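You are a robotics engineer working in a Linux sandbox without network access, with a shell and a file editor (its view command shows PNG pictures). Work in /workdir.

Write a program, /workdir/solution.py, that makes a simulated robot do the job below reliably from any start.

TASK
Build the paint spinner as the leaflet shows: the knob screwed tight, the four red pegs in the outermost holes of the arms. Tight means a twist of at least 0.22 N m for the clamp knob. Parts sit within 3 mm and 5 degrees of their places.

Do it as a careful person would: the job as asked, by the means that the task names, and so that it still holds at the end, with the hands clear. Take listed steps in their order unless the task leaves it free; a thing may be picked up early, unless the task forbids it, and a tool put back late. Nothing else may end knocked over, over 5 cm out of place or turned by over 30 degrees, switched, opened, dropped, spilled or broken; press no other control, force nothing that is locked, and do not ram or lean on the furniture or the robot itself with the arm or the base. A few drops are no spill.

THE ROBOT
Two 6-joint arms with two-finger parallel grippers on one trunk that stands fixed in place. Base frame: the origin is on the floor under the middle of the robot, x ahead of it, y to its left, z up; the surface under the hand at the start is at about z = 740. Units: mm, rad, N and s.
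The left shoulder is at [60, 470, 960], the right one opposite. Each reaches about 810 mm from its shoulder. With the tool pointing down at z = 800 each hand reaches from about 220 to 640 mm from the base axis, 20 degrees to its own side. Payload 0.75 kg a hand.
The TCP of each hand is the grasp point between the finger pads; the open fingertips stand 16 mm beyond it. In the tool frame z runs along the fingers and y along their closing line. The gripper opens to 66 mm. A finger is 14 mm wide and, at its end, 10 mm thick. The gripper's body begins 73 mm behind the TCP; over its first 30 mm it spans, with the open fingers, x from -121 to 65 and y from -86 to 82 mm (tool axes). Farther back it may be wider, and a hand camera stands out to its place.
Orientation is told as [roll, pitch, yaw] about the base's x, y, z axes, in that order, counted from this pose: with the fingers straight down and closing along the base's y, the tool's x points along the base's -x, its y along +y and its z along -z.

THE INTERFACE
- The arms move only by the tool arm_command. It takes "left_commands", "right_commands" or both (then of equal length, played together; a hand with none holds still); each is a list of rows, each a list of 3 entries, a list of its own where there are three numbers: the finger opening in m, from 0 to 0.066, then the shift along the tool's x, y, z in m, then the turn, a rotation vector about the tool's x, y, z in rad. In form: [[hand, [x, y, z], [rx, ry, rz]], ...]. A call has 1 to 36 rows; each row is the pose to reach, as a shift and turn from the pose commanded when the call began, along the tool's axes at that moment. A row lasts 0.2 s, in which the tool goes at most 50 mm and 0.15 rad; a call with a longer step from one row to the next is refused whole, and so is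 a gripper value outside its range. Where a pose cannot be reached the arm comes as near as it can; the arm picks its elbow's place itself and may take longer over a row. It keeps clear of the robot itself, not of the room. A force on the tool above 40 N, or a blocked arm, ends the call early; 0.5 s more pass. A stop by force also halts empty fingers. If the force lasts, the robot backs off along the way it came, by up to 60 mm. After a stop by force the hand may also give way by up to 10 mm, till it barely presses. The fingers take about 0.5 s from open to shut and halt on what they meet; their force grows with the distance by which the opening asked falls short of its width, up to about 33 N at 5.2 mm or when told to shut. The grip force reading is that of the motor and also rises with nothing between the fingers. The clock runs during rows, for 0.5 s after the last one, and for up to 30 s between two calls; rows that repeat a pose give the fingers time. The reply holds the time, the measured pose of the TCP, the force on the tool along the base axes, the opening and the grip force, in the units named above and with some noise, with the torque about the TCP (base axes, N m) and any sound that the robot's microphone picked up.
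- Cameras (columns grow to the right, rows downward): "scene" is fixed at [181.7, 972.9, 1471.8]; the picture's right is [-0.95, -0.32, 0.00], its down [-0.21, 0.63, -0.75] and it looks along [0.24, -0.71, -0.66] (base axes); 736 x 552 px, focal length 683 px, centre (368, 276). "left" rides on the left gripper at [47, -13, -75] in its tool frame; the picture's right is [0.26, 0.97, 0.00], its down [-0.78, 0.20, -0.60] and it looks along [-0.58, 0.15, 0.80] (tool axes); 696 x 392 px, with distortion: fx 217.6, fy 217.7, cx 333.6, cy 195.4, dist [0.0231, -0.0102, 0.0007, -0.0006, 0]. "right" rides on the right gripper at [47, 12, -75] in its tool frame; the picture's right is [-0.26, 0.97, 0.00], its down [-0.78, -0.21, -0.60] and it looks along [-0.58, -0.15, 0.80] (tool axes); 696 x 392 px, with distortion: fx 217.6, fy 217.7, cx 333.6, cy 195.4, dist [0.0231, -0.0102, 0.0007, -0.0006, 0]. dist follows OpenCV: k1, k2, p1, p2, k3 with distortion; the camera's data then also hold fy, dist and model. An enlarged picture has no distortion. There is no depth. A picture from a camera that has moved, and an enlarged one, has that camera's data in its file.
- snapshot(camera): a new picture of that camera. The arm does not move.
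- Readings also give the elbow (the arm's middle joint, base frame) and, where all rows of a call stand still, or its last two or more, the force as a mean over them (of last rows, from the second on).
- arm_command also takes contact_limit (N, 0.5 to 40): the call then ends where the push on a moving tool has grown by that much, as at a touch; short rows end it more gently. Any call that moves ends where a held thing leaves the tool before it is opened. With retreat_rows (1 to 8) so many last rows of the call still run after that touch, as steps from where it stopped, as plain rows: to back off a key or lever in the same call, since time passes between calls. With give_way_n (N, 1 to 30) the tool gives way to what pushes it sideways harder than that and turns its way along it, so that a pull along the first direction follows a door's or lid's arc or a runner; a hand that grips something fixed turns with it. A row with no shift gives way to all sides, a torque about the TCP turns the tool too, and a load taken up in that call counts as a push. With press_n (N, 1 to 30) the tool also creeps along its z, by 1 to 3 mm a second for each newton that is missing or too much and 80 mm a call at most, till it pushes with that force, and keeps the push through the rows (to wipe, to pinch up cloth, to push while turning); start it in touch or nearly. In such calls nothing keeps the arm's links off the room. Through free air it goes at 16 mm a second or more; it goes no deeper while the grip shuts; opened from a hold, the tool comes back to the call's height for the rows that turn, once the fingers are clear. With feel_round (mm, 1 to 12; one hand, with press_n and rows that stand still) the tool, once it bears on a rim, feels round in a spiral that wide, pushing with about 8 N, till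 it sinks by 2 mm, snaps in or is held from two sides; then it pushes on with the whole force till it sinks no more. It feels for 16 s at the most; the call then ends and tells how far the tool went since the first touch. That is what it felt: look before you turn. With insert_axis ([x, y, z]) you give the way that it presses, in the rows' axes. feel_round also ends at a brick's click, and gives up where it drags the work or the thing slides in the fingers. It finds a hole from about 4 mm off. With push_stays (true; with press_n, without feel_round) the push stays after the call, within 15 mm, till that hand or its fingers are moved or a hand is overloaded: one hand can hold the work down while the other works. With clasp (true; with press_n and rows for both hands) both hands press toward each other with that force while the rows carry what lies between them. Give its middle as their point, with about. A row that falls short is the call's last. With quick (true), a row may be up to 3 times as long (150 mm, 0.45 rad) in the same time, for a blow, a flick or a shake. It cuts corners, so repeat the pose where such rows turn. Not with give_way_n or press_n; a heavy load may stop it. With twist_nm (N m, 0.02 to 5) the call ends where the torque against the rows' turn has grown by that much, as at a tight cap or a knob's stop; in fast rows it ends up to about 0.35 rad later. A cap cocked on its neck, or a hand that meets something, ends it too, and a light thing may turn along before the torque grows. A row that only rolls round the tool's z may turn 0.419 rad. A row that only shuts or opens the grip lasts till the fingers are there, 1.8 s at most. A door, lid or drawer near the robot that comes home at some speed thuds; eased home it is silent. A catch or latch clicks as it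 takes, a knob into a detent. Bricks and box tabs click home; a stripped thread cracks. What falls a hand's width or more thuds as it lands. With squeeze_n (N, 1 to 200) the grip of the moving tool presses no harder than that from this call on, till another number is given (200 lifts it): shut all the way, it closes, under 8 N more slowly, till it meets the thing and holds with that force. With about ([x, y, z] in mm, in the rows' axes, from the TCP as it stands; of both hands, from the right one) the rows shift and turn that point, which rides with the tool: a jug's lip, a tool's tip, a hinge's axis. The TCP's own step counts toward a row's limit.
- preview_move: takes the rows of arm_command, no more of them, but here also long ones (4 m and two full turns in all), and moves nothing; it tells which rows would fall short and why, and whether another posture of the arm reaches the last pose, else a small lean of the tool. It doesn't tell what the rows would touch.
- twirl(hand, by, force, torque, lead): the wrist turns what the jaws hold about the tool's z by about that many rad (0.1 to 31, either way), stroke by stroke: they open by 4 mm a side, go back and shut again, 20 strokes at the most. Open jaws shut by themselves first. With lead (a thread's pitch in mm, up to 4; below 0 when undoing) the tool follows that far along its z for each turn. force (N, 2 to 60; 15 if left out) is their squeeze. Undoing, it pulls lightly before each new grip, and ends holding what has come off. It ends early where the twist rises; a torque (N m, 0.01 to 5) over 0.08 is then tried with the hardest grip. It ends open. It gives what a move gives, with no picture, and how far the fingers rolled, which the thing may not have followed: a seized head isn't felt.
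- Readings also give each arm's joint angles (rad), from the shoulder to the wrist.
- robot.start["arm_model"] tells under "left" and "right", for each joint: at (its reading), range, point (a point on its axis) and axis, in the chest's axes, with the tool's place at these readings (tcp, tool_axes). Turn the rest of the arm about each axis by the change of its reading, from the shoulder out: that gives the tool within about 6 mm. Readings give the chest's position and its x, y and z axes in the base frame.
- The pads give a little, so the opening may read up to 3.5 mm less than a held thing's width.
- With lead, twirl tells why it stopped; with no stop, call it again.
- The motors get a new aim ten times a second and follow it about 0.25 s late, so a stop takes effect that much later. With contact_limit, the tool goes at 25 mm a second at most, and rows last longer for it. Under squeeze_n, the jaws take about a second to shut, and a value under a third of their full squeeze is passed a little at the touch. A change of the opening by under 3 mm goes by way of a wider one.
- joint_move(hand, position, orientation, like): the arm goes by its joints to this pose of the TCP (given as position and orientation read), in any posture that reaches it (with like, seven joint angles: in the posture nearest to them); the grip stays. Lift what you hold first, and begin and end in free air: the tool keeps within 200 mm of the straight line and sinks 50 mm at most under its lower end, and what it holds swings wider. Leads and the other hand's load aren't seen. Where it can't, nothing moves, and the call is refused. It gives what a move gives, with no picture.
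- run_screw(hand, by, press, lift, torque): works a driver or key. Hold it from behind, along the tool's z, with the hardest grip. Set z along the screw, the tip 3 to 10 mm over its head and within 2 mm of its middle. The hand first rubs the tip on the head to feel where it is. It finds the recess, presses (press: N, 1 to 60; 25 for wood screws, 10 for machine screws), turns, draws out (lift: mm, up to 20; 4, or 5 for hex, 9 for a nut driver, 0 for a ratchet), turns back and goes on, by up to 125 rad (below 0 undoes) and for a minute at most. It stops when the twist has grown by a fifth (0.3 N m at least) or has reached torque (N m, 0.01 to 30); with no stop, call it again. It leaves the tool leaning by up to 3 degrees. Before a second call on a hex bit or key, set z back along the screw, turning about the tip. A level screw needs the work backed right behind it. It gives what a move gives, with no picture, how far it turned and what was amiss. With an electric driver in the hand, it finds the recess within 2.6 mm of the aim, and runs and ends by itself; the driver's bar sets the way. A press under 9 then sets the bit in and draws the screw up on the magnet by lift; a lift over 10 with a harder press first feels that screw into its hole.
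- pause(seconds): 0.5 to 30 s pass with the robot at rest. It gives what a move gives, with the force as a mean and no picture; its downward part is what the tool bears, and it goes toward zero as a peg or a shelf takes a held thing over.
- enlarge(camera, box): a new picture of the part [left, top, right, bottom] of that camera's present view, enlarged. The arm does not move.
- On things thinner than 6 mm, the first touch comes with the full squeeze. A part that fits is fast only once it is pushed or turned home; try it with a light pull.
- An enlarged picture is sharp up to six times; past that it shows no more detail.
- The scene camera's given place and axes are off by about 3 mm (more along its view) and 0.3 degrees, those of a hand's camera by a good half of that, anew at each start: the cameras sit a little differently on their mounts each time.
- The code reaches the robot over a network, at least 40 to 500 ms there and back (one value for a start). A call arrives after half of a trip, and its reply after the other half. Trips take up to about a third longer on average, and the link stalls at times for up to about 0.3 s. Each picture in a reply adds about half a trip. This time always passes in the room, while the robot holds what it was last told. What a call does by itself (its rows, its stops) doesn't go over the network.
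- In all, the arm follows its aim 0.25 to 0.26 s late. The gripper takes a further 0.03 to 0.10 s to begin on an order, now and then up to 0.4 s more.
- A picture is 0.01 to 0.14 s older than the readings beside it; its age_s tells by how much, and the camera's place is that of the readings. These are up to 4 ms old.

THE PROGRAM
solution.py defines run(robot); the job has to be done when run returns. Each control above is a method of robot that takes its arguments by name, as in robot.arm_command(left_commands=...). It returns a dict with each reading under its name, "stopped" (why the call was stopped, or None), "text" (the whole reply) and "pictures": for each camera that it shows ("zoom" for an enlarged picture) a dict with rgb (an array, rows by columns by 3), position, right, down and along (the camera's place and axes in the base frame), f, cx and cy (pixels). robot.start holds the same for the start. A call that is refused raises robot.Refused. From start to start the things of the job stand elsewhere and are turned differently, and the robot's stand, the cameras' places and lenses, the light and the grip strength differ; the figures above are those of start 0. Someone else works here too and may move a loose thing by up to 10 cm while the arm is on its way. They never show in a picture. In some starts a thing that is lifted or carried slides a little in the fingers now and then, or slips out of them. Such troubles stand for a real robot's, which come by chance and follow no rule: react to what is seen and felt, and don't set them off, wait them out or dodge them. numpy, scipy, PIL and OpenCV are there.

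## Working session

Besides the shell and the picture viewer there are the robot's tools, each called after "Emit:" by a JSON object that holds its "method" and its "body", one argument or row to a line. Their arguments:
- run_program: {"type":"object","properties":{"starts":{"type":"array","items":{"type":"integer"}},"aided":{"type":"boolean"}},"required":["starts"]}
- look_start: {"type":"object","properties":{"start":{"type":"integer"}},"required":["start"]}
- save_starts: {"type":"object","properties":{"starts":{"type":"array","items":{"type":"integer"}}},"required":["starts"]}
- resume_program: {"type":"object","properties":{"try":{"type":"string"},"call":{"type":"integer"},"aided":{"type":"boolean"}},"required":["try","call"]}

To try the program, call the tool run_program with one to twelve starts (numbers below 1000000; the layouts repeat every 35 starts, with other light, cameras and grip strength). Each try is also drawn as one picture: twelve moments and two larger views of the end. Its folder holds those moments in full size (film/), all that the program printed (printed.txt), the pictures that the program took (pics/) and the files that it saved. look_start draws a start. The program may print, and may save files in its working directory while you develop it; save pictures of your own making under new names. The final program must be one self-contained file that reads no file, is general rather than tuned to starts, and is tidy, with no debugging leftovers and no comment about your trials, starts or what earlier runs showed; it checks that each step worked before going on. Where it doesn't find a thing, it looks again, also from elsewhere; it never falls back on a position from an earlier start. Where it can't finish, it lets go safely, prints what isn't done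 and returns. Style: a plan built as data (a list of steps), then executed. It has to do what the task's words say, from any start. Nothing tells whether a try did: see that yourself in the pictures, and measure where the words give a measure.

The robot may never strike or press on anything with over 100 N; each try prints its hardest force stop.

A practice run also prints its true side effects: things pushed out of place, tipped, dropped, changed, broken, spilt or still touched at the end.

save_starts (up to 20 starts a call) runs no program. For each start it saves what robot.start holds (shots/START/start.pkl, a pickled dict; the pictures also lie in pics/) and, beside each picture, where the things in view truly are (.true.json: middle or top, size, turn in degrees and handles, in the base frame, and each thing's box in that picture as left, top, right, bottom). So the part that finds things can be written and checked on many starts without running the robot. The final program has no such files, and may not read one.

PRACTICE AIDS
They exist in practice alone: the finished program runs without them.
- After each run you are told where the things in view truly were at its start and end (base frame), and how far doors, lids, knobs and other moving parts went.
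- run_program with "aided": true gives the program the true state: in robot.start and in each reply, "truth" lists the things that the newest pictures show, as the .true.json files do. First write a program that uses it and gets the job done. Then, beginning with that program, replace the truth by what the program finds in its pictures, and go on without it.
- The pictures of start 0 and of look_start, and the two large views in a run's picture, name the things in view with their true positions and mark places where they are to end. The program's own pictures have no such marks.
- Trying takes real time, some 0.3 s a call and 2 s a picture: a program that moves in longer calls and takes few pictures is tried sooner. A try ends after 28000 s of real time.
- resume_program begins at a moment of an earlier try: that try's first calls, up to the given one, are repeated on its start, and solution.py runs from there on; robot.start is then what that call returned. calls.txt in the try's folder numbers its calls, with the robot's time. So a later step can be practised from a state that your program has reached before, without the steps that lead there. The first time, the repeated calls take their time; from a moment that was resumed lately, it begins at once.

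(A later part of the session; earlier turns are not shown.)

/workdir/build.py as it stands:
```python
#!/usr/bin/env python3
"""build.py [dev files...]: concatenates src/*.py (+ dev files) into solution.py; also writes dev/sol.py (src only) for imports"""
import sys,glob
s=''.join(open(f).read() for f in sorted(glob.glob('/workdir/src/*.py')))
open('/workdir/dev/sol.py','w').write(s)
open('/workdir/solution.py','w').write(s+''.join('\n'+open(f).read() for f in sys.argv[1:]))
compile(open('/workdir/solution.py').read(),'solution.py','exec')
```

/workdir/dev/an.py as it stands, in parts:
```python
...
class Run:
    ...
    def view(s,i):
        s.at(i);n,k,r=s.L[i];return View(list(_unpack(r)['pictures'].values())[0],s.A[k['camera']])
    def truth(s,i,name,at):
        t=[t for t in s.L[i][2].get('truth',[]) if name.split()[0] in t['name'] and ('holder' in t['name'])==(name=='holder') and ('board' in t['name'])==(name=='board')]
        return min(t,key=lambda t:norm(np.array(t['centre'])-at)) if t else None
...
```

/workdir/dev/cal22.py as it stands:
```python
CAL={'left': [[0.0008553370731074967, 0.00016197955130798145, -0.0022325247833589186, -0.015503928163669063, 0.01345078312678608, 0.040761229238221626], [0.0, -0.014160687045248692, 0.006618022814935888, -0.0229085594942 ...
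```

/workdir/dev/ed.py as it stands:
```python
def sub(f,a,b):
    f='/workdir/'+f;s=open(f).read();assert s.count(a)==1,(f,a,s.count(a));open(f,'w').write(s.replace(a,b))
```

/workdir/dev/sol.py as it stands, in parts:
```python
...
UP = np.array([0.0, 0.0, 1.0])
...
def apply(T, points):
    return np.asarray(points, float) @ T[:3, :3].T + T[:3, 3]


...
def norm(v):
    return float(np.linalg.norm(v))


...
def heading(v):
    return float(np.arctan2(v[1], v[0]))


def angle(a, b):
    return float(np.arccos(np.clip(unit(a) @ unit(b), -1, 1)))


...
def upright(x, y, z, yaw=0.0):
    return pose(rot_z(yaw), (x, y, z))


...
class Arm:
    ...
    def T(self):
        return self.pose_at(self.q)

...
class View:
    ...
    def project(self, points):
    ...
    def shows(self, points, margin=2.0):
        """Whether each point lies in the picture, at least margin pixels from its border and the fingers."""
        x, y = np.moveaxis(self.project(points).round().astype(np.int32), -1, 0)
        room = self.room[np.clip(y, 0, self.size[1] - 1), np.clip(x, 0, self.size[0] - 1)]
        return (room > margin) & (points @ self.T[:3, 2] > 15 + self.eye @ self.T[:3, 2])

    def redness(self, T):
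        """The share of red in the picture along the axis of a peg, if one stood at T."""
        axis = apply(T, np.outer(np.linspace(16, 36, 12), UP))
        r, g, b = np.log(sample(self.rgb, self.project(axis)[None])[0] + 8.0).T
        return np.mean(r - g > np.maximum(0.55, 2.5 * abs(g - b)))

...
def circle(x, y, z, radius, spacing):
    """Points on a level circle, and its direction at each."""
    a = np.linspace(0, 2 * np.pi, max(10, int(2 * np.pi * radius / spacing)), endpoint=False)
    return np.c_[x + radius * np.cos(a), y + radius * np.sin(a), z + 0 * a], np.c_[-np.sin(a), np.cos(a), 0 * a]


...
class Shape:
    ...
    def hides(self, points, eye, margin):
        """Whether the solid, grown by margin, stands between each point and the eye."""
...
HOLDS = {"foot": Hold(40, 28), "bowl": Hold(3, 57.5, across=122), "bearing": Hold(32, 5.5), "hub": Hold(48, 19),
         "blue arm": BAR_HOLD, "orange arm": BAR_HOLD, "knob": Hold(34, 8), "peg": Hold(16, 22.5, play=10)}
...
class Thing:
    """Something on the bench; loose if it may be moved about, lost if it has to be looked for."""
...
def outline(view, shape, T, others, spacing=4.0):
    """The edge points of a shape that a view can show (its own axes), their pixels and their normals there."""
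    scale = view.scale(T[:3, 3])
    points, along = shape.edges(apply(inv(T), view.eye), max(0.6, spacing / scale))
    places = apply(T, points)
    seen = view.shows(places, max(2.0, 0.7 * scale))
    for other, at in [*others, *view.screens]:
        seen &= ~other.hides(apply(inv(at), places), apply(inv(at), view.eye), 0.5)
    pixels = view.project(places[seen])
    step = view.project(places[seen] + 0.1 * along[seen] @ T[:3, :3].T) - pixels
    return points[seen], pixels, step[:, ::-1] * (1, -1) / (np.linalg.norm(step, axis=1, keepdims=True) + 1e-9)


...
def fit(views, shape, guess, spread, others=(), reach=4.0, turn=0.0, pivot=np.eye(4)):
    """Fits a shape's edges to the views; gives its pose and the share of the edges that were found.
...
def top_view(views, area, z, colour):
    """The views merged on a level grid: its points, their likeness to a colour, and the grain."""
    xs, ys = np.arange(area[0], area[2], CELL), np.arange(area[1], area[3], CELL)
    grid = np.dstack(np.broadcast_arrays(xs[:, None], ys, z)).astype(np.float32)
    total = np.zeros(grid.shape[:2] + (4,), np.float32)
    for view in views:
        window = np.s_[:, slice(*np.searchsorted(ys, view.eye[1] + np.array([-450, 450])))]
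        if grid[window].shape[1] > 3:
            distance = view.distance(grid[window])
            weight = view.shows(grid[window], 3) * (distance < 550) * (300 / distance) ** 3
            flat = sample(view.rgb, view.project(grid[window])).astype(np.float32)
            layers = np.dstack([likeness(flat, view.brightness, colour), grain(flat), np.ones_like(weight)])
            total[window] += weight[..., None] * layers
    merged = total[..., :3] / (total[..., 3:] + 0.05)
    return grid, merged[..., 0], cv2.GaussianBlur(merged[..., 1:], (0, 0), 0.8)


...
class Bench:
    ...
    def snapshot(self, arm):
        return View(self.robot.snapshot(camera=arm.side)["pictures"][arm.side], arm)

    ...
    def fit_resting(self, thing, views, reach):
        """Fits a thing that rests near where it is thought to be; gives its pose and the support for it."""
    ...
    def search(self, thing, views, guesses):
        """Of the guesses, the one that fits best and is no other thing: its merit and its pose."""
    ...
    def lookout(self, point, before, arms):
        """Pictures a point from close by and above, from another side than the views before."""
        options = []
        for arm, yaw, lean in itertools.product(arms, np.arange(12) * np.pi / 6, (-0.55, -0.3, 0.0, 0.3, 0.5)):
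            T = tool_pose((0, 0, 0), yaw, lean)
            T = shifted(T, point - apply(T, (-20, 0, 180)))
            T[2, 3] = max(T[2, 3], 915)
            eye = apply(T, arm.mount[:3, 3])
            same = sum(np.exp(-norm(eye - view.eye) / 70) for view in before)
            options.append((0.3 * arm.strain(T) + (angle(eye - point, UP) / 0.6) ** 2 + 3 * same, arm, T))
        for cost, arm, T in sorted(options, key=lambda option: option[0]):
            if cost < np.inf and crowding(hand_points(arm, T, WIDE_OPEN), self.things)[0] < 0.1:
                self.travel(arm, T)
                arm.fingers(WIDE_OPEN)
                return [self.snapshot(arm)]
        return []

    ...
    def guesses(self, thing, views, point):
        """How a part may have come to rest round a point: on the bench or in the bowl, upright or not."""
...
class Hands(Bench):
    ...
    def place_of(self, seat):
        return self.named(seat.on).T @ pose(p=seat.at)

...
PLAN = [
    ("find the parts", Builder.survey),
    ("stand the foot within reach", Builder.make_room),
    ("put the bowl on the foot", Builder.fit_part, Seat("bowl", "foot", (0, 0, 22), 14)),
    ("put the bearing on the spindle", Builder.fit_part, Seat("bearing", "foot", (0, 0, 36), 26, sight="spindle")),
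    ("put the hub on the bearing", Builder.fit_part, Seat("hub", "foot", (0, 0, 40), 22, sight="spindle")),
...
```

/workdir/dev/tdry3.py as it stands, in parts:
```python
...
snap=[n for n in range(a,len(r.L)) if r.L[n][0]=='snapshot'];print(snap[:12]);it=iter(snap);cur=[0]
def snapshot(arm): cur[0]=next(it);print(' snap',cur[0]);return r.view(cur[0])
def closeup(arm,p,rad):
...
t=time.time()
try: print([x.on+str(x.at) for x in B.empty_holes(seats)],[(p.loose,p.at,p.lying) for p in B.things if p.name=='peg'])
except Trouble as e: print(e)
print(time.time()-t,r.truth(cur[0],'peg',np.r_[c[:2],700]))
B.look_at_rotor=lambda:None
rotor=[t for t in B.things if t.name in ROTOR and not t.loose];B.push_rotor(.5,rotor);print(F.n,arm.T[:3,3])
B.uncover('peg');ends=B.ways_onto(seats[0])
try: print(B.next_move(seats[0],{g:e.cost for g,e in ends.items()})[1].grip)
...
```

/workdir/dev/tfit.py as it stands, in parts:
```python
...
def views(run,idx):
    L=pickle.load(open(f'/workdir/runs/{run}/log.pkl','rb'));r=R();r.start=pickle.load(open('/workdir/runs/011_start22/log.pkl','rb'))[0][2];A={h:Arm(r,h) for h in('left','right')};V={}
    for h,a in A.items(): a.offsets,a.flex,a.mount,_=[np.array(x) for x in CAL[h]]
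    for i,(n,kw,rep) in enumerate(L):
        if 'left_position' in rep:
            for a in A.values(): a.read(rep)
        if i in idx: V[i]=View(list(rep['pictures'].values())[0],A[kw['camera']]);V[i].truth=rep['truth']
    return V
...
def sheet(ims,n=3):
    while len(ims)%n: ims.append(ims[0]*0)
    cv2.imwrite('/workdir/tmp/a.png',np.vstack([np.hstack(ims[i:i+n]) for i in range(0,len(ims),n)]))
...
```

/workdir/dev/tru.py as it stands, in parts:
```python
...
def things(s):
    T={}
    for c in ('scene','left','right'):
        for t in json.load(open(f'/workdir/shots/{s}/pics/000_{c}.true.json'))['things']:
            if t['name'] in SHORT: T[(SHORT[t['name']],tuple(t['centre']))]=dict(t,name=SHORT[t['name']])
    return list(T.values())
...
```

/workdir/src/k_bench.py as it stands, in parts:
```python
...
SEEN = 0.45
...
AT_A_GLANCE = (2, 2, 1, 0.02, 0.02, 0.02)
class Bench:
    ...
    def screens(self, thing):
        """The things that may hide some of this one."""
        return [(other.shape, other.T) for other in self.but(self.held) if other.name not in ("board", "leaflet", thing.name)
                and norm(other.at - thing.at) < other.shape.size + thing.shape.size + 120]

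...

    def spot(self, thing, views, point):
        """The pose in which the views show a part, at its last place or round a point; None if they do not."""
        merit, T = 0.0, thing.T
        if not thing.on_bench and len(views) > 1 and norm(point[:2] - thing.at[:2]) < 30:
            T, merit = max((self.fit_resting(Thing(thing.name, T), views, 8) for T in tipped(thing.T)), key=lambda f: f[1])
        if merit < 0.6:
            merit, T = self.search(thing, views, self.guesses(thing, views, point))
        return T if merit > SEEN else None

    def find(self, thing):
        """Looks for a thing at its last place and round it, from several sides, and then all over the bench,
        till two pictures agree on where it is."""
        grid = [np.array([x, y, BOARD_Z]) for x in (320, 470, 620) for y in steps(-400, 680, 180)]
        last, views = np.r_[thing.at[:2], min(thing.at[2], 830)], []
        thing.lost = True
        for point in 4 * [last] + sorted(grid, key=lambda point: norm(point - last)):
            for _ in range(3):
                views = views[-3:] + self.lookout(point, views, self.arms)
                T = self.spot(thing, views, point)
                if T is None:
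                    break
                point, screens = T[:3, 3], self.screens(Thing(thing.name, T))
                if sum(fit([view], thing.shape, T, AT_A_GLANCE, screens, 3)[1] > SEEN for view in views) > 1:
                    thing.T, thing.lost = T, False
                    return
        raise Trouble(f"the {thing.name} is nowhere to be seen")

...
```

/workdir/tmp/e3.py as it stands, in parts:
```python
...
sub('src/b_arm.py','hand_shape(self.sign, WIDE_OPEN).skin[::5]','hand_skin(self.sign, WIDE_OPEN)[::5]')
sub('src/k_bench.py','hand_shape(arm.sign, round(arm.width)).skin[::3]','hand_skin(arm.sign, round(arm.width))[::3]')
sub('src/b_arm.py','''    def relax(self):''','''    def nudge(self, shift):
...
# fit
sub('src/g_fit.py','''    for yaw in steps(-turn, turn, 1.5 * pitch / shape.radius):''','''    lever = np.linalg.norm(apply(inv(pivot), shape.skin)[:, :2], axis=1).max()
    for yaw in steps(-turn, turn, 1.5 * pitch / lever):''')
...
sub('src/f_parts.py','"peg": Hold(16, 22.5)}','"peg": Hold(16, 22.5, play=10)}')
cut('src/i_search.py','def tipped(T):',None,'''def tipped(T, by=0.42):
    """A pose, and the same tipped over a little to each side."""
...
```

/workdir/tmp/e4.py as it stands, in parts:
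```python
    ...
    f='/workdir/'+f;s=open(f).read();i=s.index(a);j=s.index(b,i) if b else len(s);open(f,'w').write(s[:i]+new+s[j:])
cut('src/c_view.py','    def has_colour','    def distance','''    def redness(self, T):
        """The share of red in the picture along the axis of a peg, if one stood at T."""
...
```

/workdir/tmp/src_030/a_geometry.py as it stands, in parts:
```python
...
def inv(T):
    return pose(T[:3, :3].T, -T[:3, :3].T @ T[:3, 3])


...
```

```bash
cd /workdir/dev; sed -i "s/try: print(\[x.on+str(x.at) for x in B.empty_holes(seats)\]/try: E=B.empty_holes(seats);print([x.on+str(x.at) for x in E]/; s/seats\[0\]/E[0]/g" tdry3.py; (python tdry3.py 030_start40 915; python tdry3.py 030_start17 817) > ../tmp/p1.txt 2>&1 & (python tdry3.py 030_start44 1011;python tdry3.py 030_start44 899 ) > ../tmp/p2.txt 2>&1; wait; cat ../tmp/p1.txt ../tmp/p2.txt | grep -v snap | cut -c1-330
```

```text
[919, 927, 934, 940, 944, 952, 959, 967, 974, 982, 989, 997]
Traceback (most recent call last):
  File "/workdir/dev/tdry3.py", line 31, in <module>
    try: E=B.empty_holes(seats);print([x.on+str(x.at) for x in E],[(p.loose,p.at,p.lying) for p in B.things if p.name=='peg'])
           ~~~~~~~~~~~~~^^^^^^^
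  File "/workdir/dev/sol.py", line 1917, in empty_holes
    self.find_lost()
    ~~~~~~~~~~~~~~^^
  File "/workdir/dev/sol.py", line 1365, in find_lost
    self.find(thing)
    ~~~~~~~~~^^^^^^^
  File "/workdir/dev/sol.py", line 1352, in find
    views = views[-3:] + self.lookout(point, views, self.arms)
                         ~~~~~~~~~~~~^^^^^^^^^^^^^^^^^^^^^^^^^
  File "/workdir/dev/sol.py", line 1313, in lookout
    self.travel(arm, T)
    ~~~~~~~~~~~^^^^^^^^
  File "/workdir/dev/sol.py", line 1225, in travel
    arm.follow(sum(legs, []))
    ~~~~~~~~~~^^^^^^^^^^^^^^^
  File "/workdir/dev/sol.py", line 258, in follow
    self.aim(aims[1:] + aims[-1:])
    ~~~~~~~~^^^^^^^^^^^^^^^^^^^^^^
  File "/workdir/dev/sol.py", line 233, in aim
    self.send([[self.opening / 1000, list(D[:3, 3] / 1000), list(rotvec(D))] for D in moves])
    ~~~~~~~~~^^^^^^^^^^^^^^^^^^^^^^^^^^^^^^^^^^^^^^^^^^^^^^^^^^^^^^^^^^^^^^^^^^^^^^^^^^^^^^^^
  File "/workdir/dev/sol.py", line 204, in send
    self.read(self.robot.arm_command(**{self.side + "_commands": rows}, **options))
              ~~~~~~~~~~~~~~~~~~~~~~^^^^^^^^^^^^^^^^^^^^^^^^^^^^^^^^^^^^^^^^^^^^^^
  File "/workdir/dev/tdry3.py", line 25, in arm_command
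    P=np.array([[0,0,0]]+[x[1] for x in rows]);assert np.linalg.norm(np.diff(P,axis=0),axis=1).max()<.05
                                                      ^^^^^^^^^^^^^^^^^^^^^^^^^^^^^^^^^^^^^^^^^^^^^^^^^^
AssertionError
[817, 823, 830, 838, 845, 851, 866, 883, 899, 913, 952, 959]
Traceback (most recent call last):
  File "/workdir/dev/tdry3.py", line 31, in <module>
    try: E=B.empty_holes(seats);print([x.on+str(x.at) for x in E],[(p.loose,p.at,p.lying) for p in B.things if p.name=='peg'])
           ~~~~~~~~~~~~~^^^^^^^
  File "/workdir/dev/sol.py", line 1900, in empty_holes
  File "/workdir/dev/sol.py", line 1313, in lookout
    self.travel(arm, T)
    ~~~~~~~~~~~^^^^^^^^
  File "/workdir/dev/sol.py", line 1225, in travel
    arm.follow(sum(legs, []))
    ~~~~~~~~~~^^^^^^^^^^^^^^^
  File "/workdir/dev/sol.py", line 258, in follow
    self.aim(aims[1:] + aims[-1:])
    ~~~~~~~~^^^^^^^^^^^^^^^^^^^^^^
  File "/workdir/dev/sol.py", line 233, in aim
    self.send([[self.opening / 1000, list(D[:3, 3] / 1000), list(rotvec(D))] for D in moves])
    ~~~~~~~~~^^^^^^^^^^^^^^^^^^^^^^^^^^^^^^^^^^^^^^^^^^^^^^^^^^^^^^^^^^^^^^^^^^^^^^^^^^^^^^^^
  File "/workdir/dev/sol.py", line 204, in send
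    self.read(self.robot.arm_command(**{self.side + "_commands": rows}, **options))
              ~~~~~~~~~~~~~~~~~~~~~~^^^^^^^^^^^^^^^^^^^^^^^^^^^^^^^^^^^^^^^^^^^^^^
  File "/workdir/dev/tdry3.py", line 25, in arm_command
    P=np.array([[0,0,0]]+[x[1] for x in rows]);assert np.linalg.norm(np.diff(P,axis=0),axis=1).max()<.05
                                                      ^^^^^^^^^^^^^^^^^^^^^^^^^^^^^^^^^^^^^^^^^^^^^^^^^^
AssertionError
[1011, 1015, 1024, 1033, 1042]
['blue arm(-92, 0, 1)', 'orange arm(-92, 0, 1)'] [(True, array([298.6, 178.2, 815.8]), np.False_), (False, array([463. , 280.6, 817. ]), np.False_), (True, array([431.5, 171.3, 809.4]), np.False_), (False, array([335., 304., 817.]), np.False_)]
10.44788908958435 {'name': 'carrier peg', 'centre': [432.0, 134.0, 780.0], 'size': [16.0, 16.0, 40.0], 'yaw': 110.0, 'tilt': 90, 'foot_top_z': [769.0, 791.0]}
22 [430.6 179.7 907.3]
Grip(arm=<sol.Arm object at 0x7f1e26d85160>, name='peg', along=0.0, lean=0.0, rise=0.0, endwise=False)
[899, 903, 913, 1011, 1015, 1024, 1033, 1042]
Traceback (most recent call last):
  File "/workdir/dev/tdry3.py", line 31, in <module>
    try: E=B.empty_holes(seats);print([x.on+str(x.at) for x in E],[(p.loose,p.at,p.lying) for p in B.things if p.name=='peg'])
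           ~~~~~~~~~~~~~^^^^^^^
  File "/workdir/dev/sol.py", line 1900, in empty_holes
  File "/workdir/dev/sol.py", line 1313, in lookout
    self.travel(arm, T)
    ~~~~~~~~~~~^^^^^^^^
  File "/workdir/dev/sol.py", line 1208, in travel
    self.park(arm.partner)
    ~~~~~~~~~^^^^^^^^^^^^^
  File "/workdir/dev/sol.py", line 1232, in park
    self.travel(arm, rest, alone=False)
    ~~~~~~~~~~~^^^^^^^^^^^^^^^^^^^^^^^^
  File "/workdir/dev/sol.py", line 1225, in travel
    arm.follow(sum(legs, []))
    ~~~~~~~~~~^^^^^^^^^^^^^^^
  File "/workdir/dev/sol.py", line 258, in follow
    self.aim(aims[1:] + aims[-1:])
    ~~~~~~~~^^^^^^^^^^^^^^^^^^^^^^
  File "/workdir/dev/sol.py", line 233, in aim
    self.send([[self.opening / 1000, list(D[:3, 3] / 1000), list(rotvec(D))] for D in moves])
    ~~~~~~~~~^^^^^^^^^^^^^^^^^^^^^^^^^^^^^^^^^^^^^^^^^^^^^^^^^^^^^^^^^^^^^^^^^^^^^^^^^^^^^^^^
  File "/workdir/dev/sol.py", line 204, in send
    self.read(self.robot.arm_command(**{self.side + "_commands": rows}, **options))
              ~~~~~~~~~~~~~~~~~~~~~~^^^^^^^^^^^^^^^^^^^^^^^^^^^^^^^^^^^^^^^^^^^^^^
  File "/workdir/dev/tdry3.py", line 25, in arm_command
    P=np.array([[0,0,0]]+[x[1] for x in rows]);assert np.linalg.norm(np.diff(P,axis=0),axis=1).max()<.05
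                                                      ^^^^^^^^^^^^^^^^^^^^^^^^^^^^^^^^^^^^^^^^^^^^^^^^^^
AssertionError
```

```bash
cd /workdir/dev; sed -i 's/;assert np.linalg.norm(np.diff(P,axis=0),axis=1).max()<.05//' tdry3.py; sed -i 's/^B.look_at_rotor=lambda:None/sheet([draw(r.view(n),[(p.shape,p.T,()) for p in B.things if p.name=="peg"],(696,392)) for n in snap[:min(4,snap.index(cur[0])+1)]],2) if len(sys.argv)>3 else 0\nB.look_at_rotor=lambda:None/' tdry3.py; grep -n "def sheet" -A6 tfit.py; python tdry3.py 030_start44 1011 1 | grep -v "^ snap" | cut -c1-300; python - <<'EOF'
from an import *
r=Run('030_start44')
for n in (1011,1015,1024,1042): print(n,[(t['centre'],t['tilt']) for t in r.L[n][2]['truth'] if t['name']=='carrier peg'])
EOF
```

```text
25:def sheet(ims,n=3):
26-    while len(ims)%n: ims.append(ims[0]*0)
27-    cv2.imwrite('/workdir/tmp/a.png',np.vstack([np.hstack(ims[i:i+n]) for i in range(0,len(ims),n)]))
28-CASES=[(5,'peg'),(22,'peg'),(39,'foot'),(76,'bearing'),(126,'hub'),(143,'hub'),(163,'hub'),(212,'blue arm'),(229,'blue arm'),(286,'knob'),(366,'knob'),(71,'bowl')]
29-if __name__=='__main__':
30-    V=views('019_start22',[c[0] for c in CASES]);ims=[]
31-    for i,n in CASES:
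[1011, 1015, 1024, 1033, 1042]
['blue arm(-92, 0, 1)', 'orange arm(-92, 0, 1)'] [(True, array([298.6, 178.2, 815.8]), np.False_), (False, array([463. , 280.6, 817. ]), np.False_), (True, array([431.5, 171.3, 809.4]), np.False_), (False, array([335., 304., 817.]), np.False_)]
15.80769681930542 {'name': 'carrier peg', 'centre': [432.0, 134.0, 780.0], 'size': [16.0, 16.0, 40.0], 'yaw': 110.0, 'tilt': 90, 'foot_top_z': [769.0, 791.0]}
22 [430.6 179.7 907.3]
Grip(arm=<sol.Arm object at 0x7f905a7852b0>, name='peg', along=0.0, lean=0.0, rise=0.0, endwise=False)
1011 [([387.0, 120.0, 780.0], 90), ([459.0, 280.0, 837.0], 0), ([432.0, 134.0, 780.0], 90), ([330.0, 305.0, 837.0], 0)]
1015 [([387.0, 120.0, 780.0], 90), ([459.0, 280.0, 837.0], 0), ([432.0, 134.0, 780.0], 90), ([330.0, 305.0, 837.0], 0)]
1024 [([387.0, 120.0, 780.0], 90), ([459.0, 280.0, 837.0], 0), ([432.0, 134.0, 780.0], 90), ([330.0, 305.0, 837.0], 0)]
1042 [([387.0, 120.0, 780.0], 90), ([459.0, 280.0, 837.0], 0), ([432.0, 134.0, 780.0], 90), ([330.0, 305.0, 837.0], 0)]
```

View /workdir/tmp/a.png

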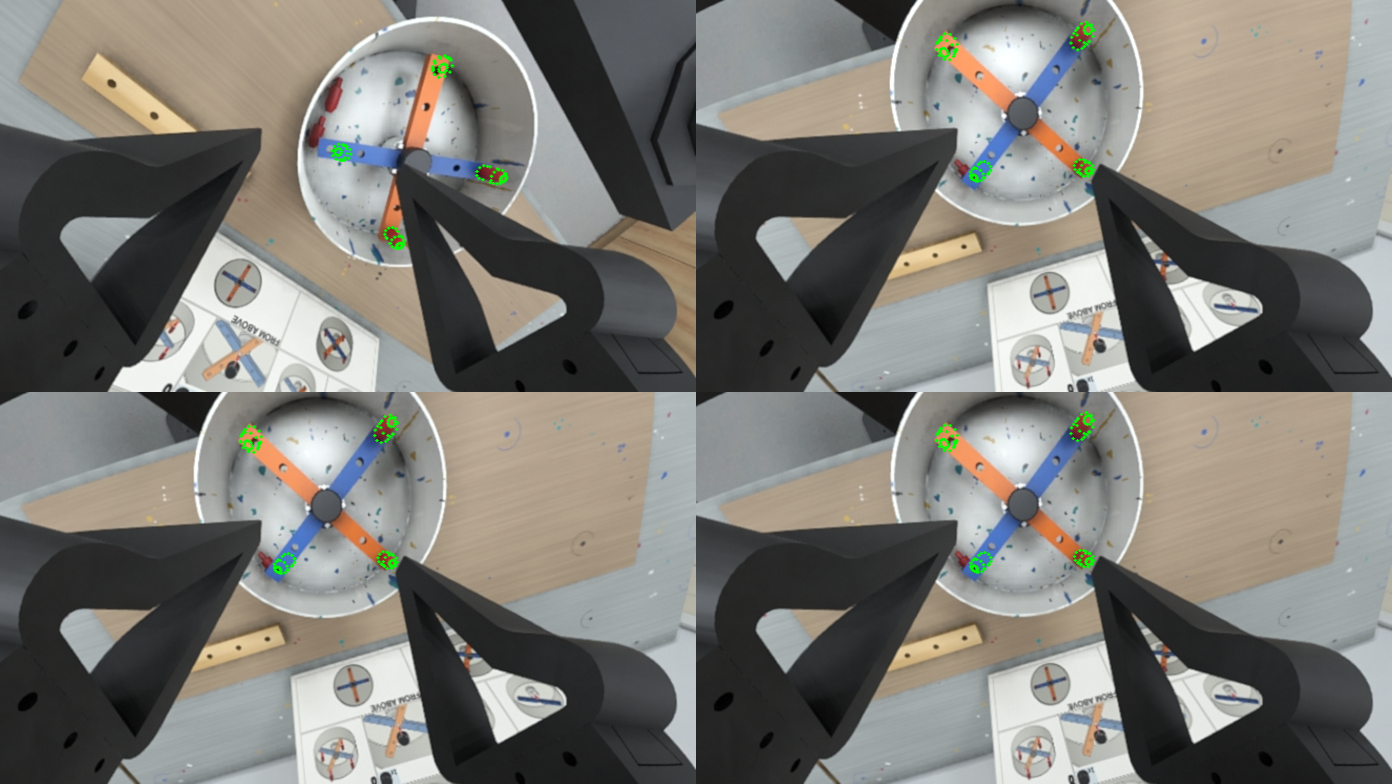

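```bash
cd /workdir; cat > tmp/e6.py <<'EOF'
import sys;sys.path.insert(0,'/workdir/dev')
from ed import sub
sub('src/k_bench.py','''    def spot(self, thing, views, point):''','''    def bears_out(self, view, thing, T):
        """Whether one picture by itself shows a part at T."""
        support = fit([view], thing.shape, T, AT_A_GLANCE, self.screens(Thing(thing.name, T)), 3)[1]
        return support > SEEN and (thing.name != "peg" or view.redness(T) > 0.4)

    def spot(self, thing, views, point):''')
sub('src/k_bench.py','''        if merit < 0.6:
''','''        if merit < 0.6 or not self.bears_out(views[-1], thing, T):
''')
sub('src/k_bench.py','''                point, screens = T[:3, 3], self.screens(Thing(thing.name, T))
                if sum(fit([view], thing.shape, T, AT_A_GLANCE, screens, 3)[1] > SEEN for view in views) > 1:
''','''                point = T[:3, 3]
                if sum(self.bears_out(view, thing, T) for view in views) > 1:
''')
EOF
python tmp/e6.py; ./build.py; cd dev; sed -i 's/^def snapshot(arm): cur\[0\]=next(it)/import itertools as I;it=I.cycle(snap[:8])\ndef snapshot(arm): cur[0]=next(it)/' tdry3.py; (timeout 200 python tdry3.py 030_start40 915; timeout 200 python tdry3.py 030_start17 817) > ../tmp/p1.txt 2>&1 & (timeout 300 python tdry3.py 030_start44 1011 1) > ../tmp/p2.txt 2>&1; wait; cat ../tmp/p1.txt ../tmp/p2.txt | tr '\n' ' ' | sed 's/ snap / /g' | fold -w 400
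```

```text
[919, 927, 934, 940, 944, 952, 959, 967, 974, 982, 989, 997]  919  927  934  940  944  952  959  967  919  927  934  940  944  952 ['blue arm(92, 0, 1)'] [(False, array([431.5, 201.7, 817. ]), np.False_), (True, array([412.3, 184.3, 779.3]), np.False_), (False, array([560. , 221.7, 817. ]), np.False_), (False, array([451.5,  73.1, 817. ]), np.False_)] 57.70692443847656 {'name': 'carrier peg', 'cen
tre': [532.0, 109.0, 780.0], 'size': [16.0, 16.0, 40.0], 'yaw': -95.0, 'tilt': 90, 'foot_top_z': [771.0, 789.0]} 56 [459.2 175.2 909.1] Grip(arm=<sol.Arm object at 0x7fe0ba4f1160>, name='peg', along=0.0, lean=-0.15, rise=0.0, endwise=False) [817, 823, 830, 838, 845, 851, 866, 883, 899, 913, 952, 959]  817  823  830  838  845  851  866  883  817  823  830  838  845  851  866  883  817  823  830  83
8  845  851  866  883  817  823  830  838  845  851  866 the peg is nowhere to be seen 108.1372139453888 {'name': 'carrier peg', 'centre': [363.0, 172.0, 780.0], 'size': [16.0, 16.0, 40.0], 'yaw': -67.0, 'tilt': 90, 'foot_top_z': [769.0, 791.0]} 97 [329.3 188.4 903.7] Traceback (most recent call last):   File "/workdir/dev/tdry3.py", line 38, in <module>     B.uncover('peg');ends=B.ways_onto(E[0])
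                                       ^ NameError: name 'E' is not defined [1011, 1015, 1024, 1033, 1042]  1011  1015  1024  1033  1042  1011  1015  1024  1033  1042  1011  1015  1024  1033  1042  1011  1015  1024  1033  1042  1011  1015  1024  1033  1042  1011  1015  1024  1033  1042 the peg is nowhere to be seen 142.82359337806702 {'name': 'carrier peg', 'centre': [432.0, 134.0, 780.0], 'size':
 [16.0, 16.0, 40.0], 'yaw': 110.0, 'tilt': 90, 'foot_top_z': [769.0, 791.0]} 92 [430.6 179.7 907.3] Traceback (most recent call last):   File "/workdir/dev/tdry3.py", line 38, in <module>     B.uncover('peg');ends=B.ways_onto(E[0])                                       ^ NameError: name 'E' is not defined 
```

```bash
cd /workdir/dev; cat > q.py <<'EOF'
from an import *
ims=[]
for name,ns,at in(('030_start40',(919,927,934,940,944,952),(532,109,780)),('030_start17',(817,823,830,838,845,851),(363,172,780))):
    r=Run(name)
    for n in ns:
        v=r.view(n);im=v.rgb[...,::-1].copy();t=r.truth(n,'peg',np.array(at));p=v.project(np.array([t['centre'],(412,184,799.)])).astype(int)
        cv2.circle(im,tuple(p[0]),26,(0,255,0),1);cv2.putText(im,str(n),(4,16),0,.55,(0,255,255),2)
        if name[-2:]=='40':cv2.circle(im,tuple(p[1]),20,(255,0,255),1)
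        ims.append(cv2.resize(im,(522,294),interpolation=cv2.INTER_AREA))
sheet(ims,3)
EOF
python q.py
```

```text
(no output)
```

View /workdir/tmp/a.png

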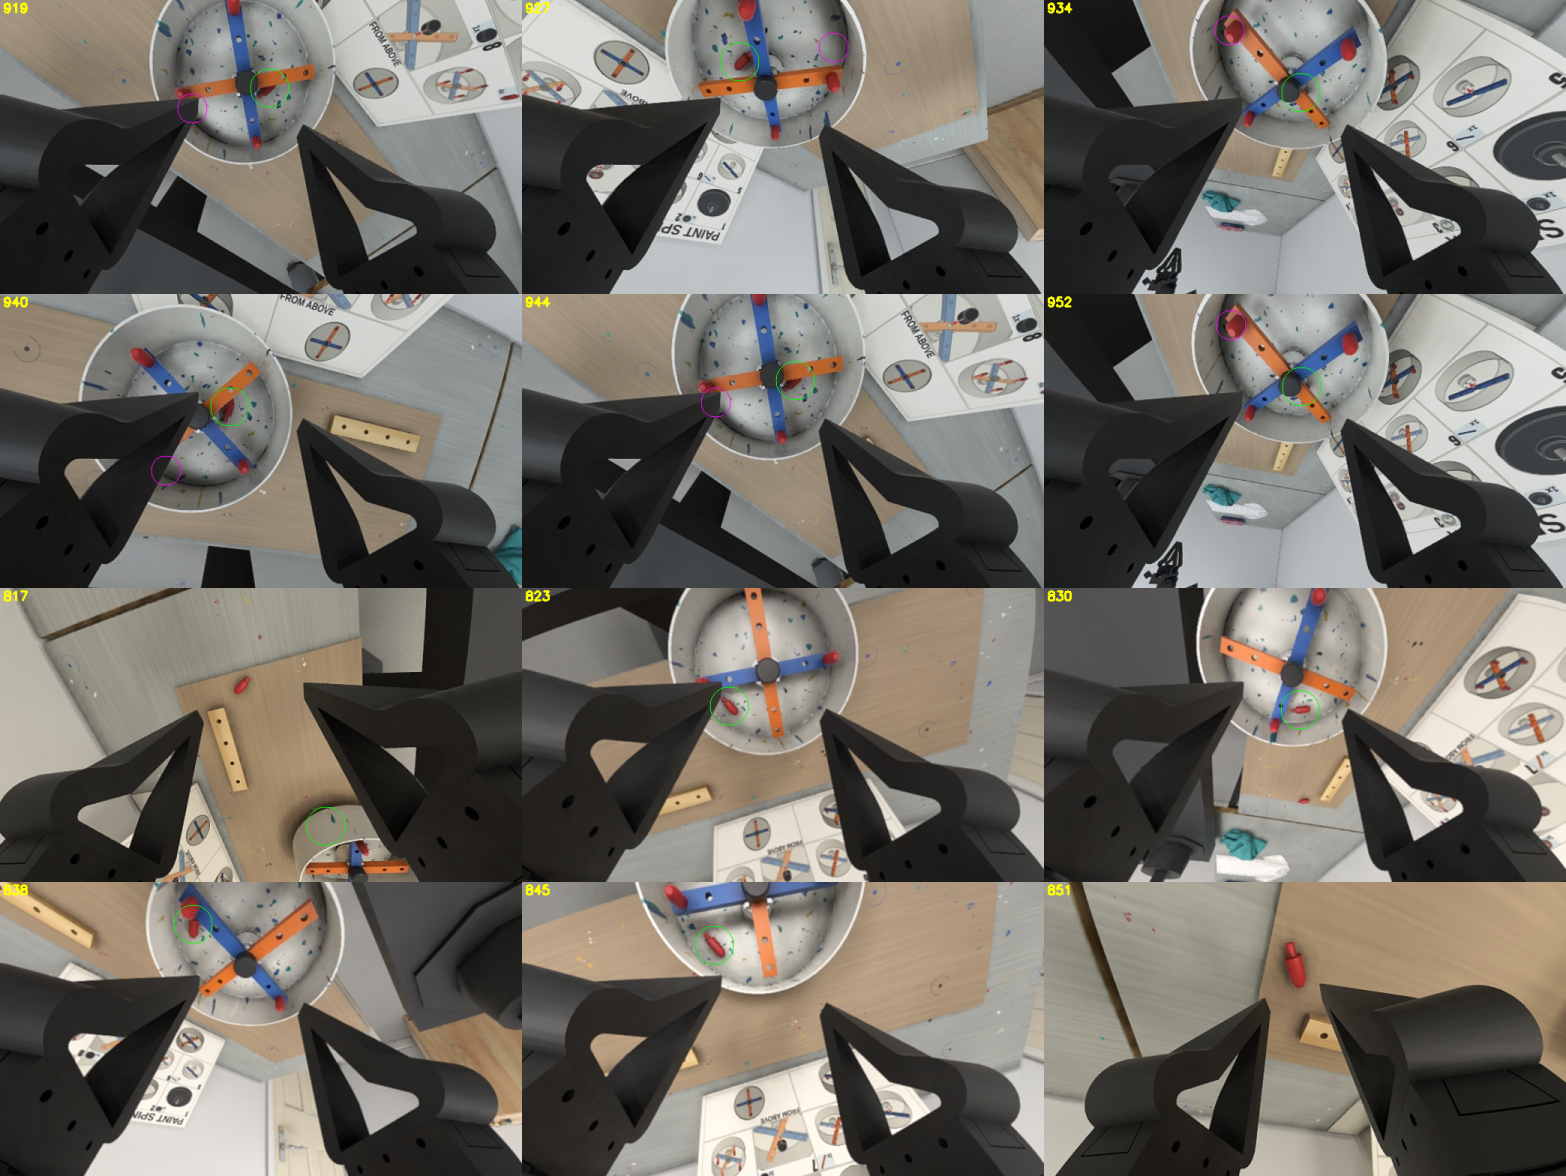

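```bash
cd /workdir; cat > tmp/e7.py <<'EOF'
import sys;sys.path.insert(0,'/workdir/dev')
from ed import sub
sub('src/c_view.py','''    def redness(self, T):''','''    def sees(self, points, margin, others=()):
        """Whether each point is clear of the shapes that stand before the camera, grown by a margin in mm."""
        hidden = np.zeros(points.shape[:-1], bool)
        for shape, T in [*others, *self.screens]:
            hidden.flat |= shape.hides(apply(inv(T), points.reshape(-1, 3)), apply(inv(T), self.eye), margin)
        return ~hidden

    def redness(self, T):''')
sub('src/c_view.py','''        hidden = np.zeros(points.shape[:-1], bool)
        for shape, T in [*others, *self.screens]:
            hidden.flat |= shape.hides(apply(inv(T), points.reshape(-1, 3)), apply(inv(T), self.eye), margin)
        return ~hidden
''','''        seen = np.ones(points.shape[:-1], bool)
        for shape, T in [*others, *self.screens]:
            seen &= ~shape.hides(apply(inv(T), points.reshape(-1, 3)), apply(inv(T), self.eye), margin).reshape(seen.shape)
        return seen
''')
sub('src/c_view.py','''        return np.mean(r - g > np.maximum(0.55, 2.5 * abs(g - b)))''','''        return np.mean((r - g > np.maximum(0.55, 2.5 * abs(g - b))) & self.sees(axis, 2))''')
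sub('src/g_fit.py','''    seen = view.shows(places, max(2.0, 0.7 * scale))
    for other, at in [*others, *view.screens]:
        seen &= ~other.hides(apply(inv(at), places), apply(inv(at), view.eye), 0.5)
''','''    seen = view.shows(places, max(2.0, 0.7 * scale)) & view.sees(places, 0.5, others)
''')
sub('src/i_search.py','''weight = view.shows(grid[window], 3) * (distance < 550)''','''weight = (view.shows(grid[window], 3) & view.sees(grid[window], 2) & (distance < 550))''')
sub('src/k_bench.py','''                return [self.snapshot(arm)]
''','''                view = self.snapshot(arm)
                view.screens = [(thing.shape, thing.T) for thing in self.things if thing.name in HOLDS and not thing.loose]
                return [view]
''')
EOF
python tmp/e7.py; ./build.py; cd dev; cat > tspot.py <<'EOF'
from an import *
import sol
def world(r,a):
    B=r.B
    def tr(n): return r.truth(a,n,np.zeros(3))
    def last(name,n,least=.6): return [f for f in r.F if f[1]==name and f[0]<=n and f[4]>least][-1][3]
    o=last('orange arm',a);c=o[:3,3];yaw=heading(o[:3,0])
    B.things=[Thing('board',upright(440,0,746)),Thing('foot',upright(c[0],c[1],746)),Thing('bowl',upright(c[0],c[1],768)),Thing('hub',upright(c[0],c[1],786,yaw)),
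      Thing('blue arm',upright(*c[:2],816,yaw+np.pi/2)),Thing('orange arm',upright(*c[:2],816,yaw)),Thing('knob',upright(*c[:2],828))]
    P=[np.array(t['centre']) for t in r.L[a][2]['truth'] if t['name']=='carrier peg']
    for s in PLAN[-2][2]:
        if any(norm(p-apply(B.place_of(s),20*UP))<12 for p in P): B.things.append(Thing('peg',B.place_of(s)))
    return B,c,[p for p in P if p[2]<800]
for name,ns in eval(sys.argv[1]):
    r=Run(name);B,c,P=world(r,ns[0]+3);print(name,c,P,len(B.things));peg=Thing('peg',upright(*c[:2],900),True,True);B.things.append(peg);V=[]
    for n in ns:
        v=r.view(n);v.screens=[(t.shape,t.T) for t in B.things if t.name in HOLDS and not t.loose];V=V[-3:]+[v];t=time.time()
        m,T=B.search(peg,V,B.guesses(peg,V,c));print('  ',n,'%.2f'%m,apply(T,20*UP),'lying' if T[2,2]<.6 else 'up',[int(B.bears_out(v,peg,T)) for v in V],'%.0fs'%(time.time()-t))
EOF
python tspot.py "[('030_start40',(919,927,934,940)),('030_start17',(823,830,838,845))]" > ../tmp/p1.txt 2>&1 & python tspot.py "[('030_start44',(1011,1015)),('030_start0',(924,932,939,945))]"; wait; cat ../tmp/p1.txt
```

```text
030_start44 [385.7 228.3 816.5] [array([387., 120., 780.]), array([432., 134., 780.])] 9
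   1011 0.61 [392.1 119.5 775.6] lying [1] 3s
   1015 0.61 [392.1 119.5 775.6] lying [1, 0] 5s
030_start0 [331.5 212.7 814.4] [array([402., 268., 780.])] 10
   924 0.84 [403.7 269.4 778.6] lying [1] 4s
   932 0.92 [403.5 269.5 777.5] lying [1, 1] 6s
   939 0.89 [403.  269.5 779.1] lying [1, 1, 1] 8s
   945 0.90 [403.9 269.4 778.7] lying [1, 1, 1, 1] 10s
030_start40 [505.4 146.7 816.5] [array([532., 109., 780.])] 10
   919 0.30 [526.4 111.5 780.6] lying [1] 5s
   927 0.70 [526.9 111.4 778. ] lying [1, 1] 6s
   934 0.68 [526.1 111.2 779.4] lying [1, 1, 0] 8s
   940 0.70 [526.4 111.2 779.3] lying [1, 1, 0, 1] 11s
030_start17 [325.3 253.2 815.1] [array([363., 172., 780.]), array([ 475., -180.,  754.])] 9
   823 0.60 [363.6 170.3 779.3] lying [1] 3s
   830 0.56 [363.7 170.2 778.8] lying [1, 1] 5s
   838 0.88 [363.6 172.4 776.8] lying [1, 1, 1] 7s
   845 0.84 [363.1 172.5 777.7] lying [1, 1, 1, 1] 9s
```

```bash
cd /workdir/dev; sed -n '/^ *3[2-4][0-9] /p' ../runs/030_start14/trace.txt | head -24 | cut -c1-150; cat > q.py <<'EOF'
from an import *
r=Run('030_start14');B=r.B
def last(name,n,least=.6): return [f for f in r.F if f[1]==name and f[0]<=n and f[4]>least][-1][3]
B.things=[Thing('board',last('board',60,.3))]
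f=[f for f in r.F if f[1]=='hub' and f[0]>100][0];print(f[0],f[5]);
hub=Thing('hub',f[2],True);B.things.append(hub)
for n in [n for n in range(f[0],f[0]+25) if r.L[n][0]=='enlarge'][:4]:
    T,q=B.fit_resting(hub,[r.view(n)],8);t=r.truth(n,'hub',T[:3,3]);print(n,'%.2f'%q,apply(T,26.5*UP),np.degrees(angle(T[:3,2],UP)),t['centre'],t['tilt'])
EOF
python q.py
```

```text
 327  491    lower off [ 0.2 -0.3  1.7] F [-5.8  5.4 13.9] w 30.9
 328  491      fit bearing 0.99 d [ 0.   0.1 -0.2] tilt 1.2 err[-2.9  1.9 -0.3] t0
 328  491    sits True [-0.   0.2  1.7] tilt 1.4
 331  496    check_seated bearing[384. 182. 782.] bearing(0, 0, 36)
 332  496        fit bearing 0.92 d [-0.4  0.3  2.5] tilt 0.5 err[-3.4  2.   0.5] t0
 332  496      sits True [-0.4  0.3  2.5] tilt 0.4
 332  496     seen_on True colour 0.03
 332  496  free_hand
 332  496  fit_part hub(0, 0, 40)
 332  496   sits False [ -60.4 -481.2  -41.1] tilt 0.3
 332  496   take hub[ 324. -298.  745.] r0/0.00(0.0)@[ 324. -298.]
 338  507      fit blue arm 0.96 d [ 1.1  0.6 -0.7] tilt 0.7 err[-0.9  1.9 -0.6] t0
 338  507      fit orange arm 0.78 d [0.5 0.5 0.6] tilt 6.0 err[-0.5  1.9  0.3] t7
 338  507      fit hub 0.52 d [0.5 0.5 1.1] tilt 1.1 err[-1.2  1.   0.9] t13
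 340  509      fit hub 0.36 d [-0.6 -0.8 -0. ] tilt 0.2 err[-1.9 -0.3  1. ] t13
 340  509    TROUBLE the hub is not where it was
 340  509  free_hand
 340  509  find hub[ 324. -298.  745.]
 340  509   lookout
 344  513     fit hub 0.63 d [ 0.1  0.3 -1.3] tilt 0.4 err[-1.4  0.8 -0.3] t13
 344  513     fit hub 0.35 d [-0.3 -1.3 -1.9] tilt 2.4 err[ 0.1  0.2 24.1] t13
 344  513     fit hub 0.14 d [-2.8 -3.7  4.5] tilt 94.2 err[ -28.3 -155.9   27.2] t13
 344  513  fit_part hub(0, 0, 40)
 344  513   sits False [ -60.4 -481.   -41.3] tilt 0.4
338 [338]
340 0.71 [ 324.5 -297.9  770.9] 14.364378141172516 [325.0, -299.0, 771.0] 13
350 0.70 [ 324.3 -297.8  770.9] 14.17663005283694 [325.0, -299.0, 771.0] 13
360 0.71 [ 324.6 -297.7  770.8] 14.607359726007406 [325.0, -299.0, 771.0] 13
```

```bash
cd /workdir/dev; python rattle.py '030_*' 2>&1 | cut -c1-170
```

```text
== 030_start0
660 0 j3 2.00 sight -169 steep 23 lean  2 | 11/93 11/92 10/92 7/92 4/92 2/92 1/92 0/92 0/92
705 1 j3 1.82 sight -160 steep 10 lean 17 | 9/92 5/92 3/92 1/92 1/92 0/92 0/92
761 2 j3 1.94 sight   -6 steep 44 lean 25 | 11/90 9/91t1 8/90t2
781 2 j3 1.94 sight   -5 steep 43 lean 25 | 10/90 9/91 7/91t1 *999
801 1 j3 1.95 sight   -4 steep 44 lean 25 | 10/91 8/90t2
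821 1 j3 1.92 sight   -6 steep 41 lean 23 | 8/92 5/92 3/92 4/93 0/92 0/92
899 2 j3 2.24 sight -164 steep 22 lean  1 | 11/94 11/93 8/92t1 6/92 3/92 1/92 1/92 0/92 0/92
== 030_start11
788 0 j3 0.83 sight   15 steep 29 lean  9 | 8/90t2 9/93 7/92 4/92 0/92 1/92 0/92 0/92
833 1 j3 0.72 sight  171 steep 48 lean 32 | 9/91 9/89t1
850 1 j3 0.69 sight  170 steep 48 lean 32 | 10/92 8/91 3/91 2/91 1/91 0/91 11/91
877 1 j3 0.83 sight  169 steep 51 lean 35 | 11/90 9/90t1
893 1 j3 0.83 sight  170 steep 50 lean 35 | 10/99t1
964 1 j3 1.30 sight -154 steep 15 lean  9 | 11/92 8/92 5/92 3/92 1/92 1/92 0/92 0/92
1044 2 j3 1.28 sight   14 steep 29 lean  9 | 10/92 7/92 5/92 1/92 0/92 0/92 0/92
== 030_start12
576 0 j3 1.89 sight    9 steep 38 lean 17 | 9/92 7/92 4/92 1/92 1/92 0/92 0/92
618 1 j3 1.98 sight   24 steep 44 lean 24 | 11/94 11/93 10/94 8/92t1 9/92
638 1 j3 1.98 sight   26 steep 43 lean 23 | 10/92 8/91t2 *10
654 1 j3 1.98 sight   26 steep 43 lean 23 | 10/93 8/92 7/92t2 *20
672 1 j3 1.99 sight   26 steep 43 lean 23 | 11/96
737 1 j3 1.82 sight   15 steep 24 lean  0 | 11/95 11/94 11/94 9/90t1 9/92 4/92 1/92 1/92 0/92 0/92
788 2 j3 1.88 sight   11 steep 45 lean 26 | 10/91 7/92 5/92 2/92 2/92 0/92 0/92
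964 3 j3 2.22 sight -164 steep 24 lean  1 | 9/92 6/92 2/92 0/92 0/92 0/92 0/92
== 030_start14
== 030_start17
657 0 j3 1.78 sight   11 steep 21 lean  4 | 11/90 10/90t1
674 0 j3 1.78 sight   10 steep 21 lean  4 | 10/92 7/92 4/92 2/92 1/92 1/92 0/91 0/91
717 1 j3 1.72 sight   17 steep 22 lean  0 | 11/92 9/92 6/91 4/91 1/91 1/91 0/91 0/91
767 2 j3 2.05 sight -149 steep  7 lean 19 | 11/91 8/92t1 5/91*999 2/91 2/92 0/91 0/91
931 2 j3 1.73 sight   16 steep 22 lean  0 | 8/91 6/92 2/91 2/91 0/91 0/91
== 030_start38
542 0 j3 1.93 sight   10 steep 29 lean  9 | 11/93 9/92 6/92 3/92 0/92 0/92 0/92 0/92
584 1 j3 1.77 sight   10 steep 36 lean 17 | 11/91 11/91 10/91 8/92 5/92 3/91 0/92 0/92 0/92 0/92
660 2 j3 1.56 sight   13 steep 29 lean  8 | 11/91 9/92 5/93 2/92 2/92 0/92 0/92
731 3 j3 2.18 sight -163 steep 22 lean  1 | 11/91 8/92 5/92 2/92 0/93 0/93 0/93 0/93
== 030_start40
681 0 j3 0.61 sight   12 steep 38 lean 18 | 6/92 10/94 10/93 6/93t1 -2/92t2 -3/91t2 0/92 0/92
724 1 j3 0.66 sight  170 steep 43 lean 26 | 9/91 10/94 10/93 11/93 11/92 8/93 1/93t1 -1/93t1 2/92 0/92 0/92
803 2 j3 0.92 sight   15 steep 24 lean  0 | 10/92 4/91 2/91 0/91 0/92 0/92 0/92
877 3 j3 1.55 sight -163 steep 23 lean  0 | 11/92 9/91 6/92*7 4/92*999 1/92 -1/92t1 -3/92t3 -2/91t2 -1/92t1 -2/91t1 -2/91t2 -1/91t1 -1/91t2 -1/90t1 -1/90t2 0/91t1 0
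== 030_start42
679 0 j3 1.60 sight   16 steep 16 lean  8 | 11/92 8/92 5/92 2/92 2/91 0/92 0/92
728 1 j3 2.09 sight   23 steep 42 lean 25 | 11/90 11/89 10/90t1 9/91 6/93 4/93 3/93 1/93 0/93 0/92 0/92
810 2 j3 2.25 sight -166 steep 22 lean  0 | 10/91 8/91 5/91 2/91 2/91 0/92 0/92
891 3 j3 2.18 sight -174 steep 21 lean  5 | 9/92 6/92 3/91 1/91 0/91 0/91 0/91
== 030_start43
625 0 j3 1.67 sight   16 steep 24 lean  0 | 11/91 7/93 4/93 2/92 0/92 -1/92 0/92 0/92
667 1 j3 1.81 sight   24 steep 43 lean 24 | 10/92 10/92 11/93 8/92 4/93 2/93 1/93 1/93 0/92 0/92
706 2 j3 1.84 sight   10 steep 52 lean 34 | 11/92 11/92 9/93t1 6/92 1/92 1/92 0/92 0/92
750 3 j3 2.20 sight -167 steep 31 lean  9 | 11/93 11/93 8/92 5/93 2/93 2/93 0/93 0/93
== 030_start44
791 0 j3 1.47 sight   10 steep 21 lean  4 | 10/93 7/92 3/92 1/92 1/92 0/92 0/92
834 1 j3 1.54 sight   14 steep 30 lean  9 | 10/92 7/92 4/92 1/92 1/92 0/92 0/92
874 2 j3 1.93 sight   -8 steep 46 lean 28 | 11/92 8/91 7/91 4/92 1/92 1/92 0/92 0/92
933 2 j3 0.69 sight  170 steep 51 lean 34 | 
948 2 j3 0.31 sight  160 steep 49 lean 31 | 10/92 11/92 9/92 7/92 7/92
963 2 j3 0.34 sight  149 steep 50 lean 33 | -4/112 8/112 11/112 9/113
978 2 j3 0.33 sight  152 steep 48 lean 31 | 10/112 8/109 -8/111 -5/109 -6/110 -6/110 -6/110 -6/110 -6/110 -6/110 -7/111 -7/111 -8/110t1 *47 *23
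```

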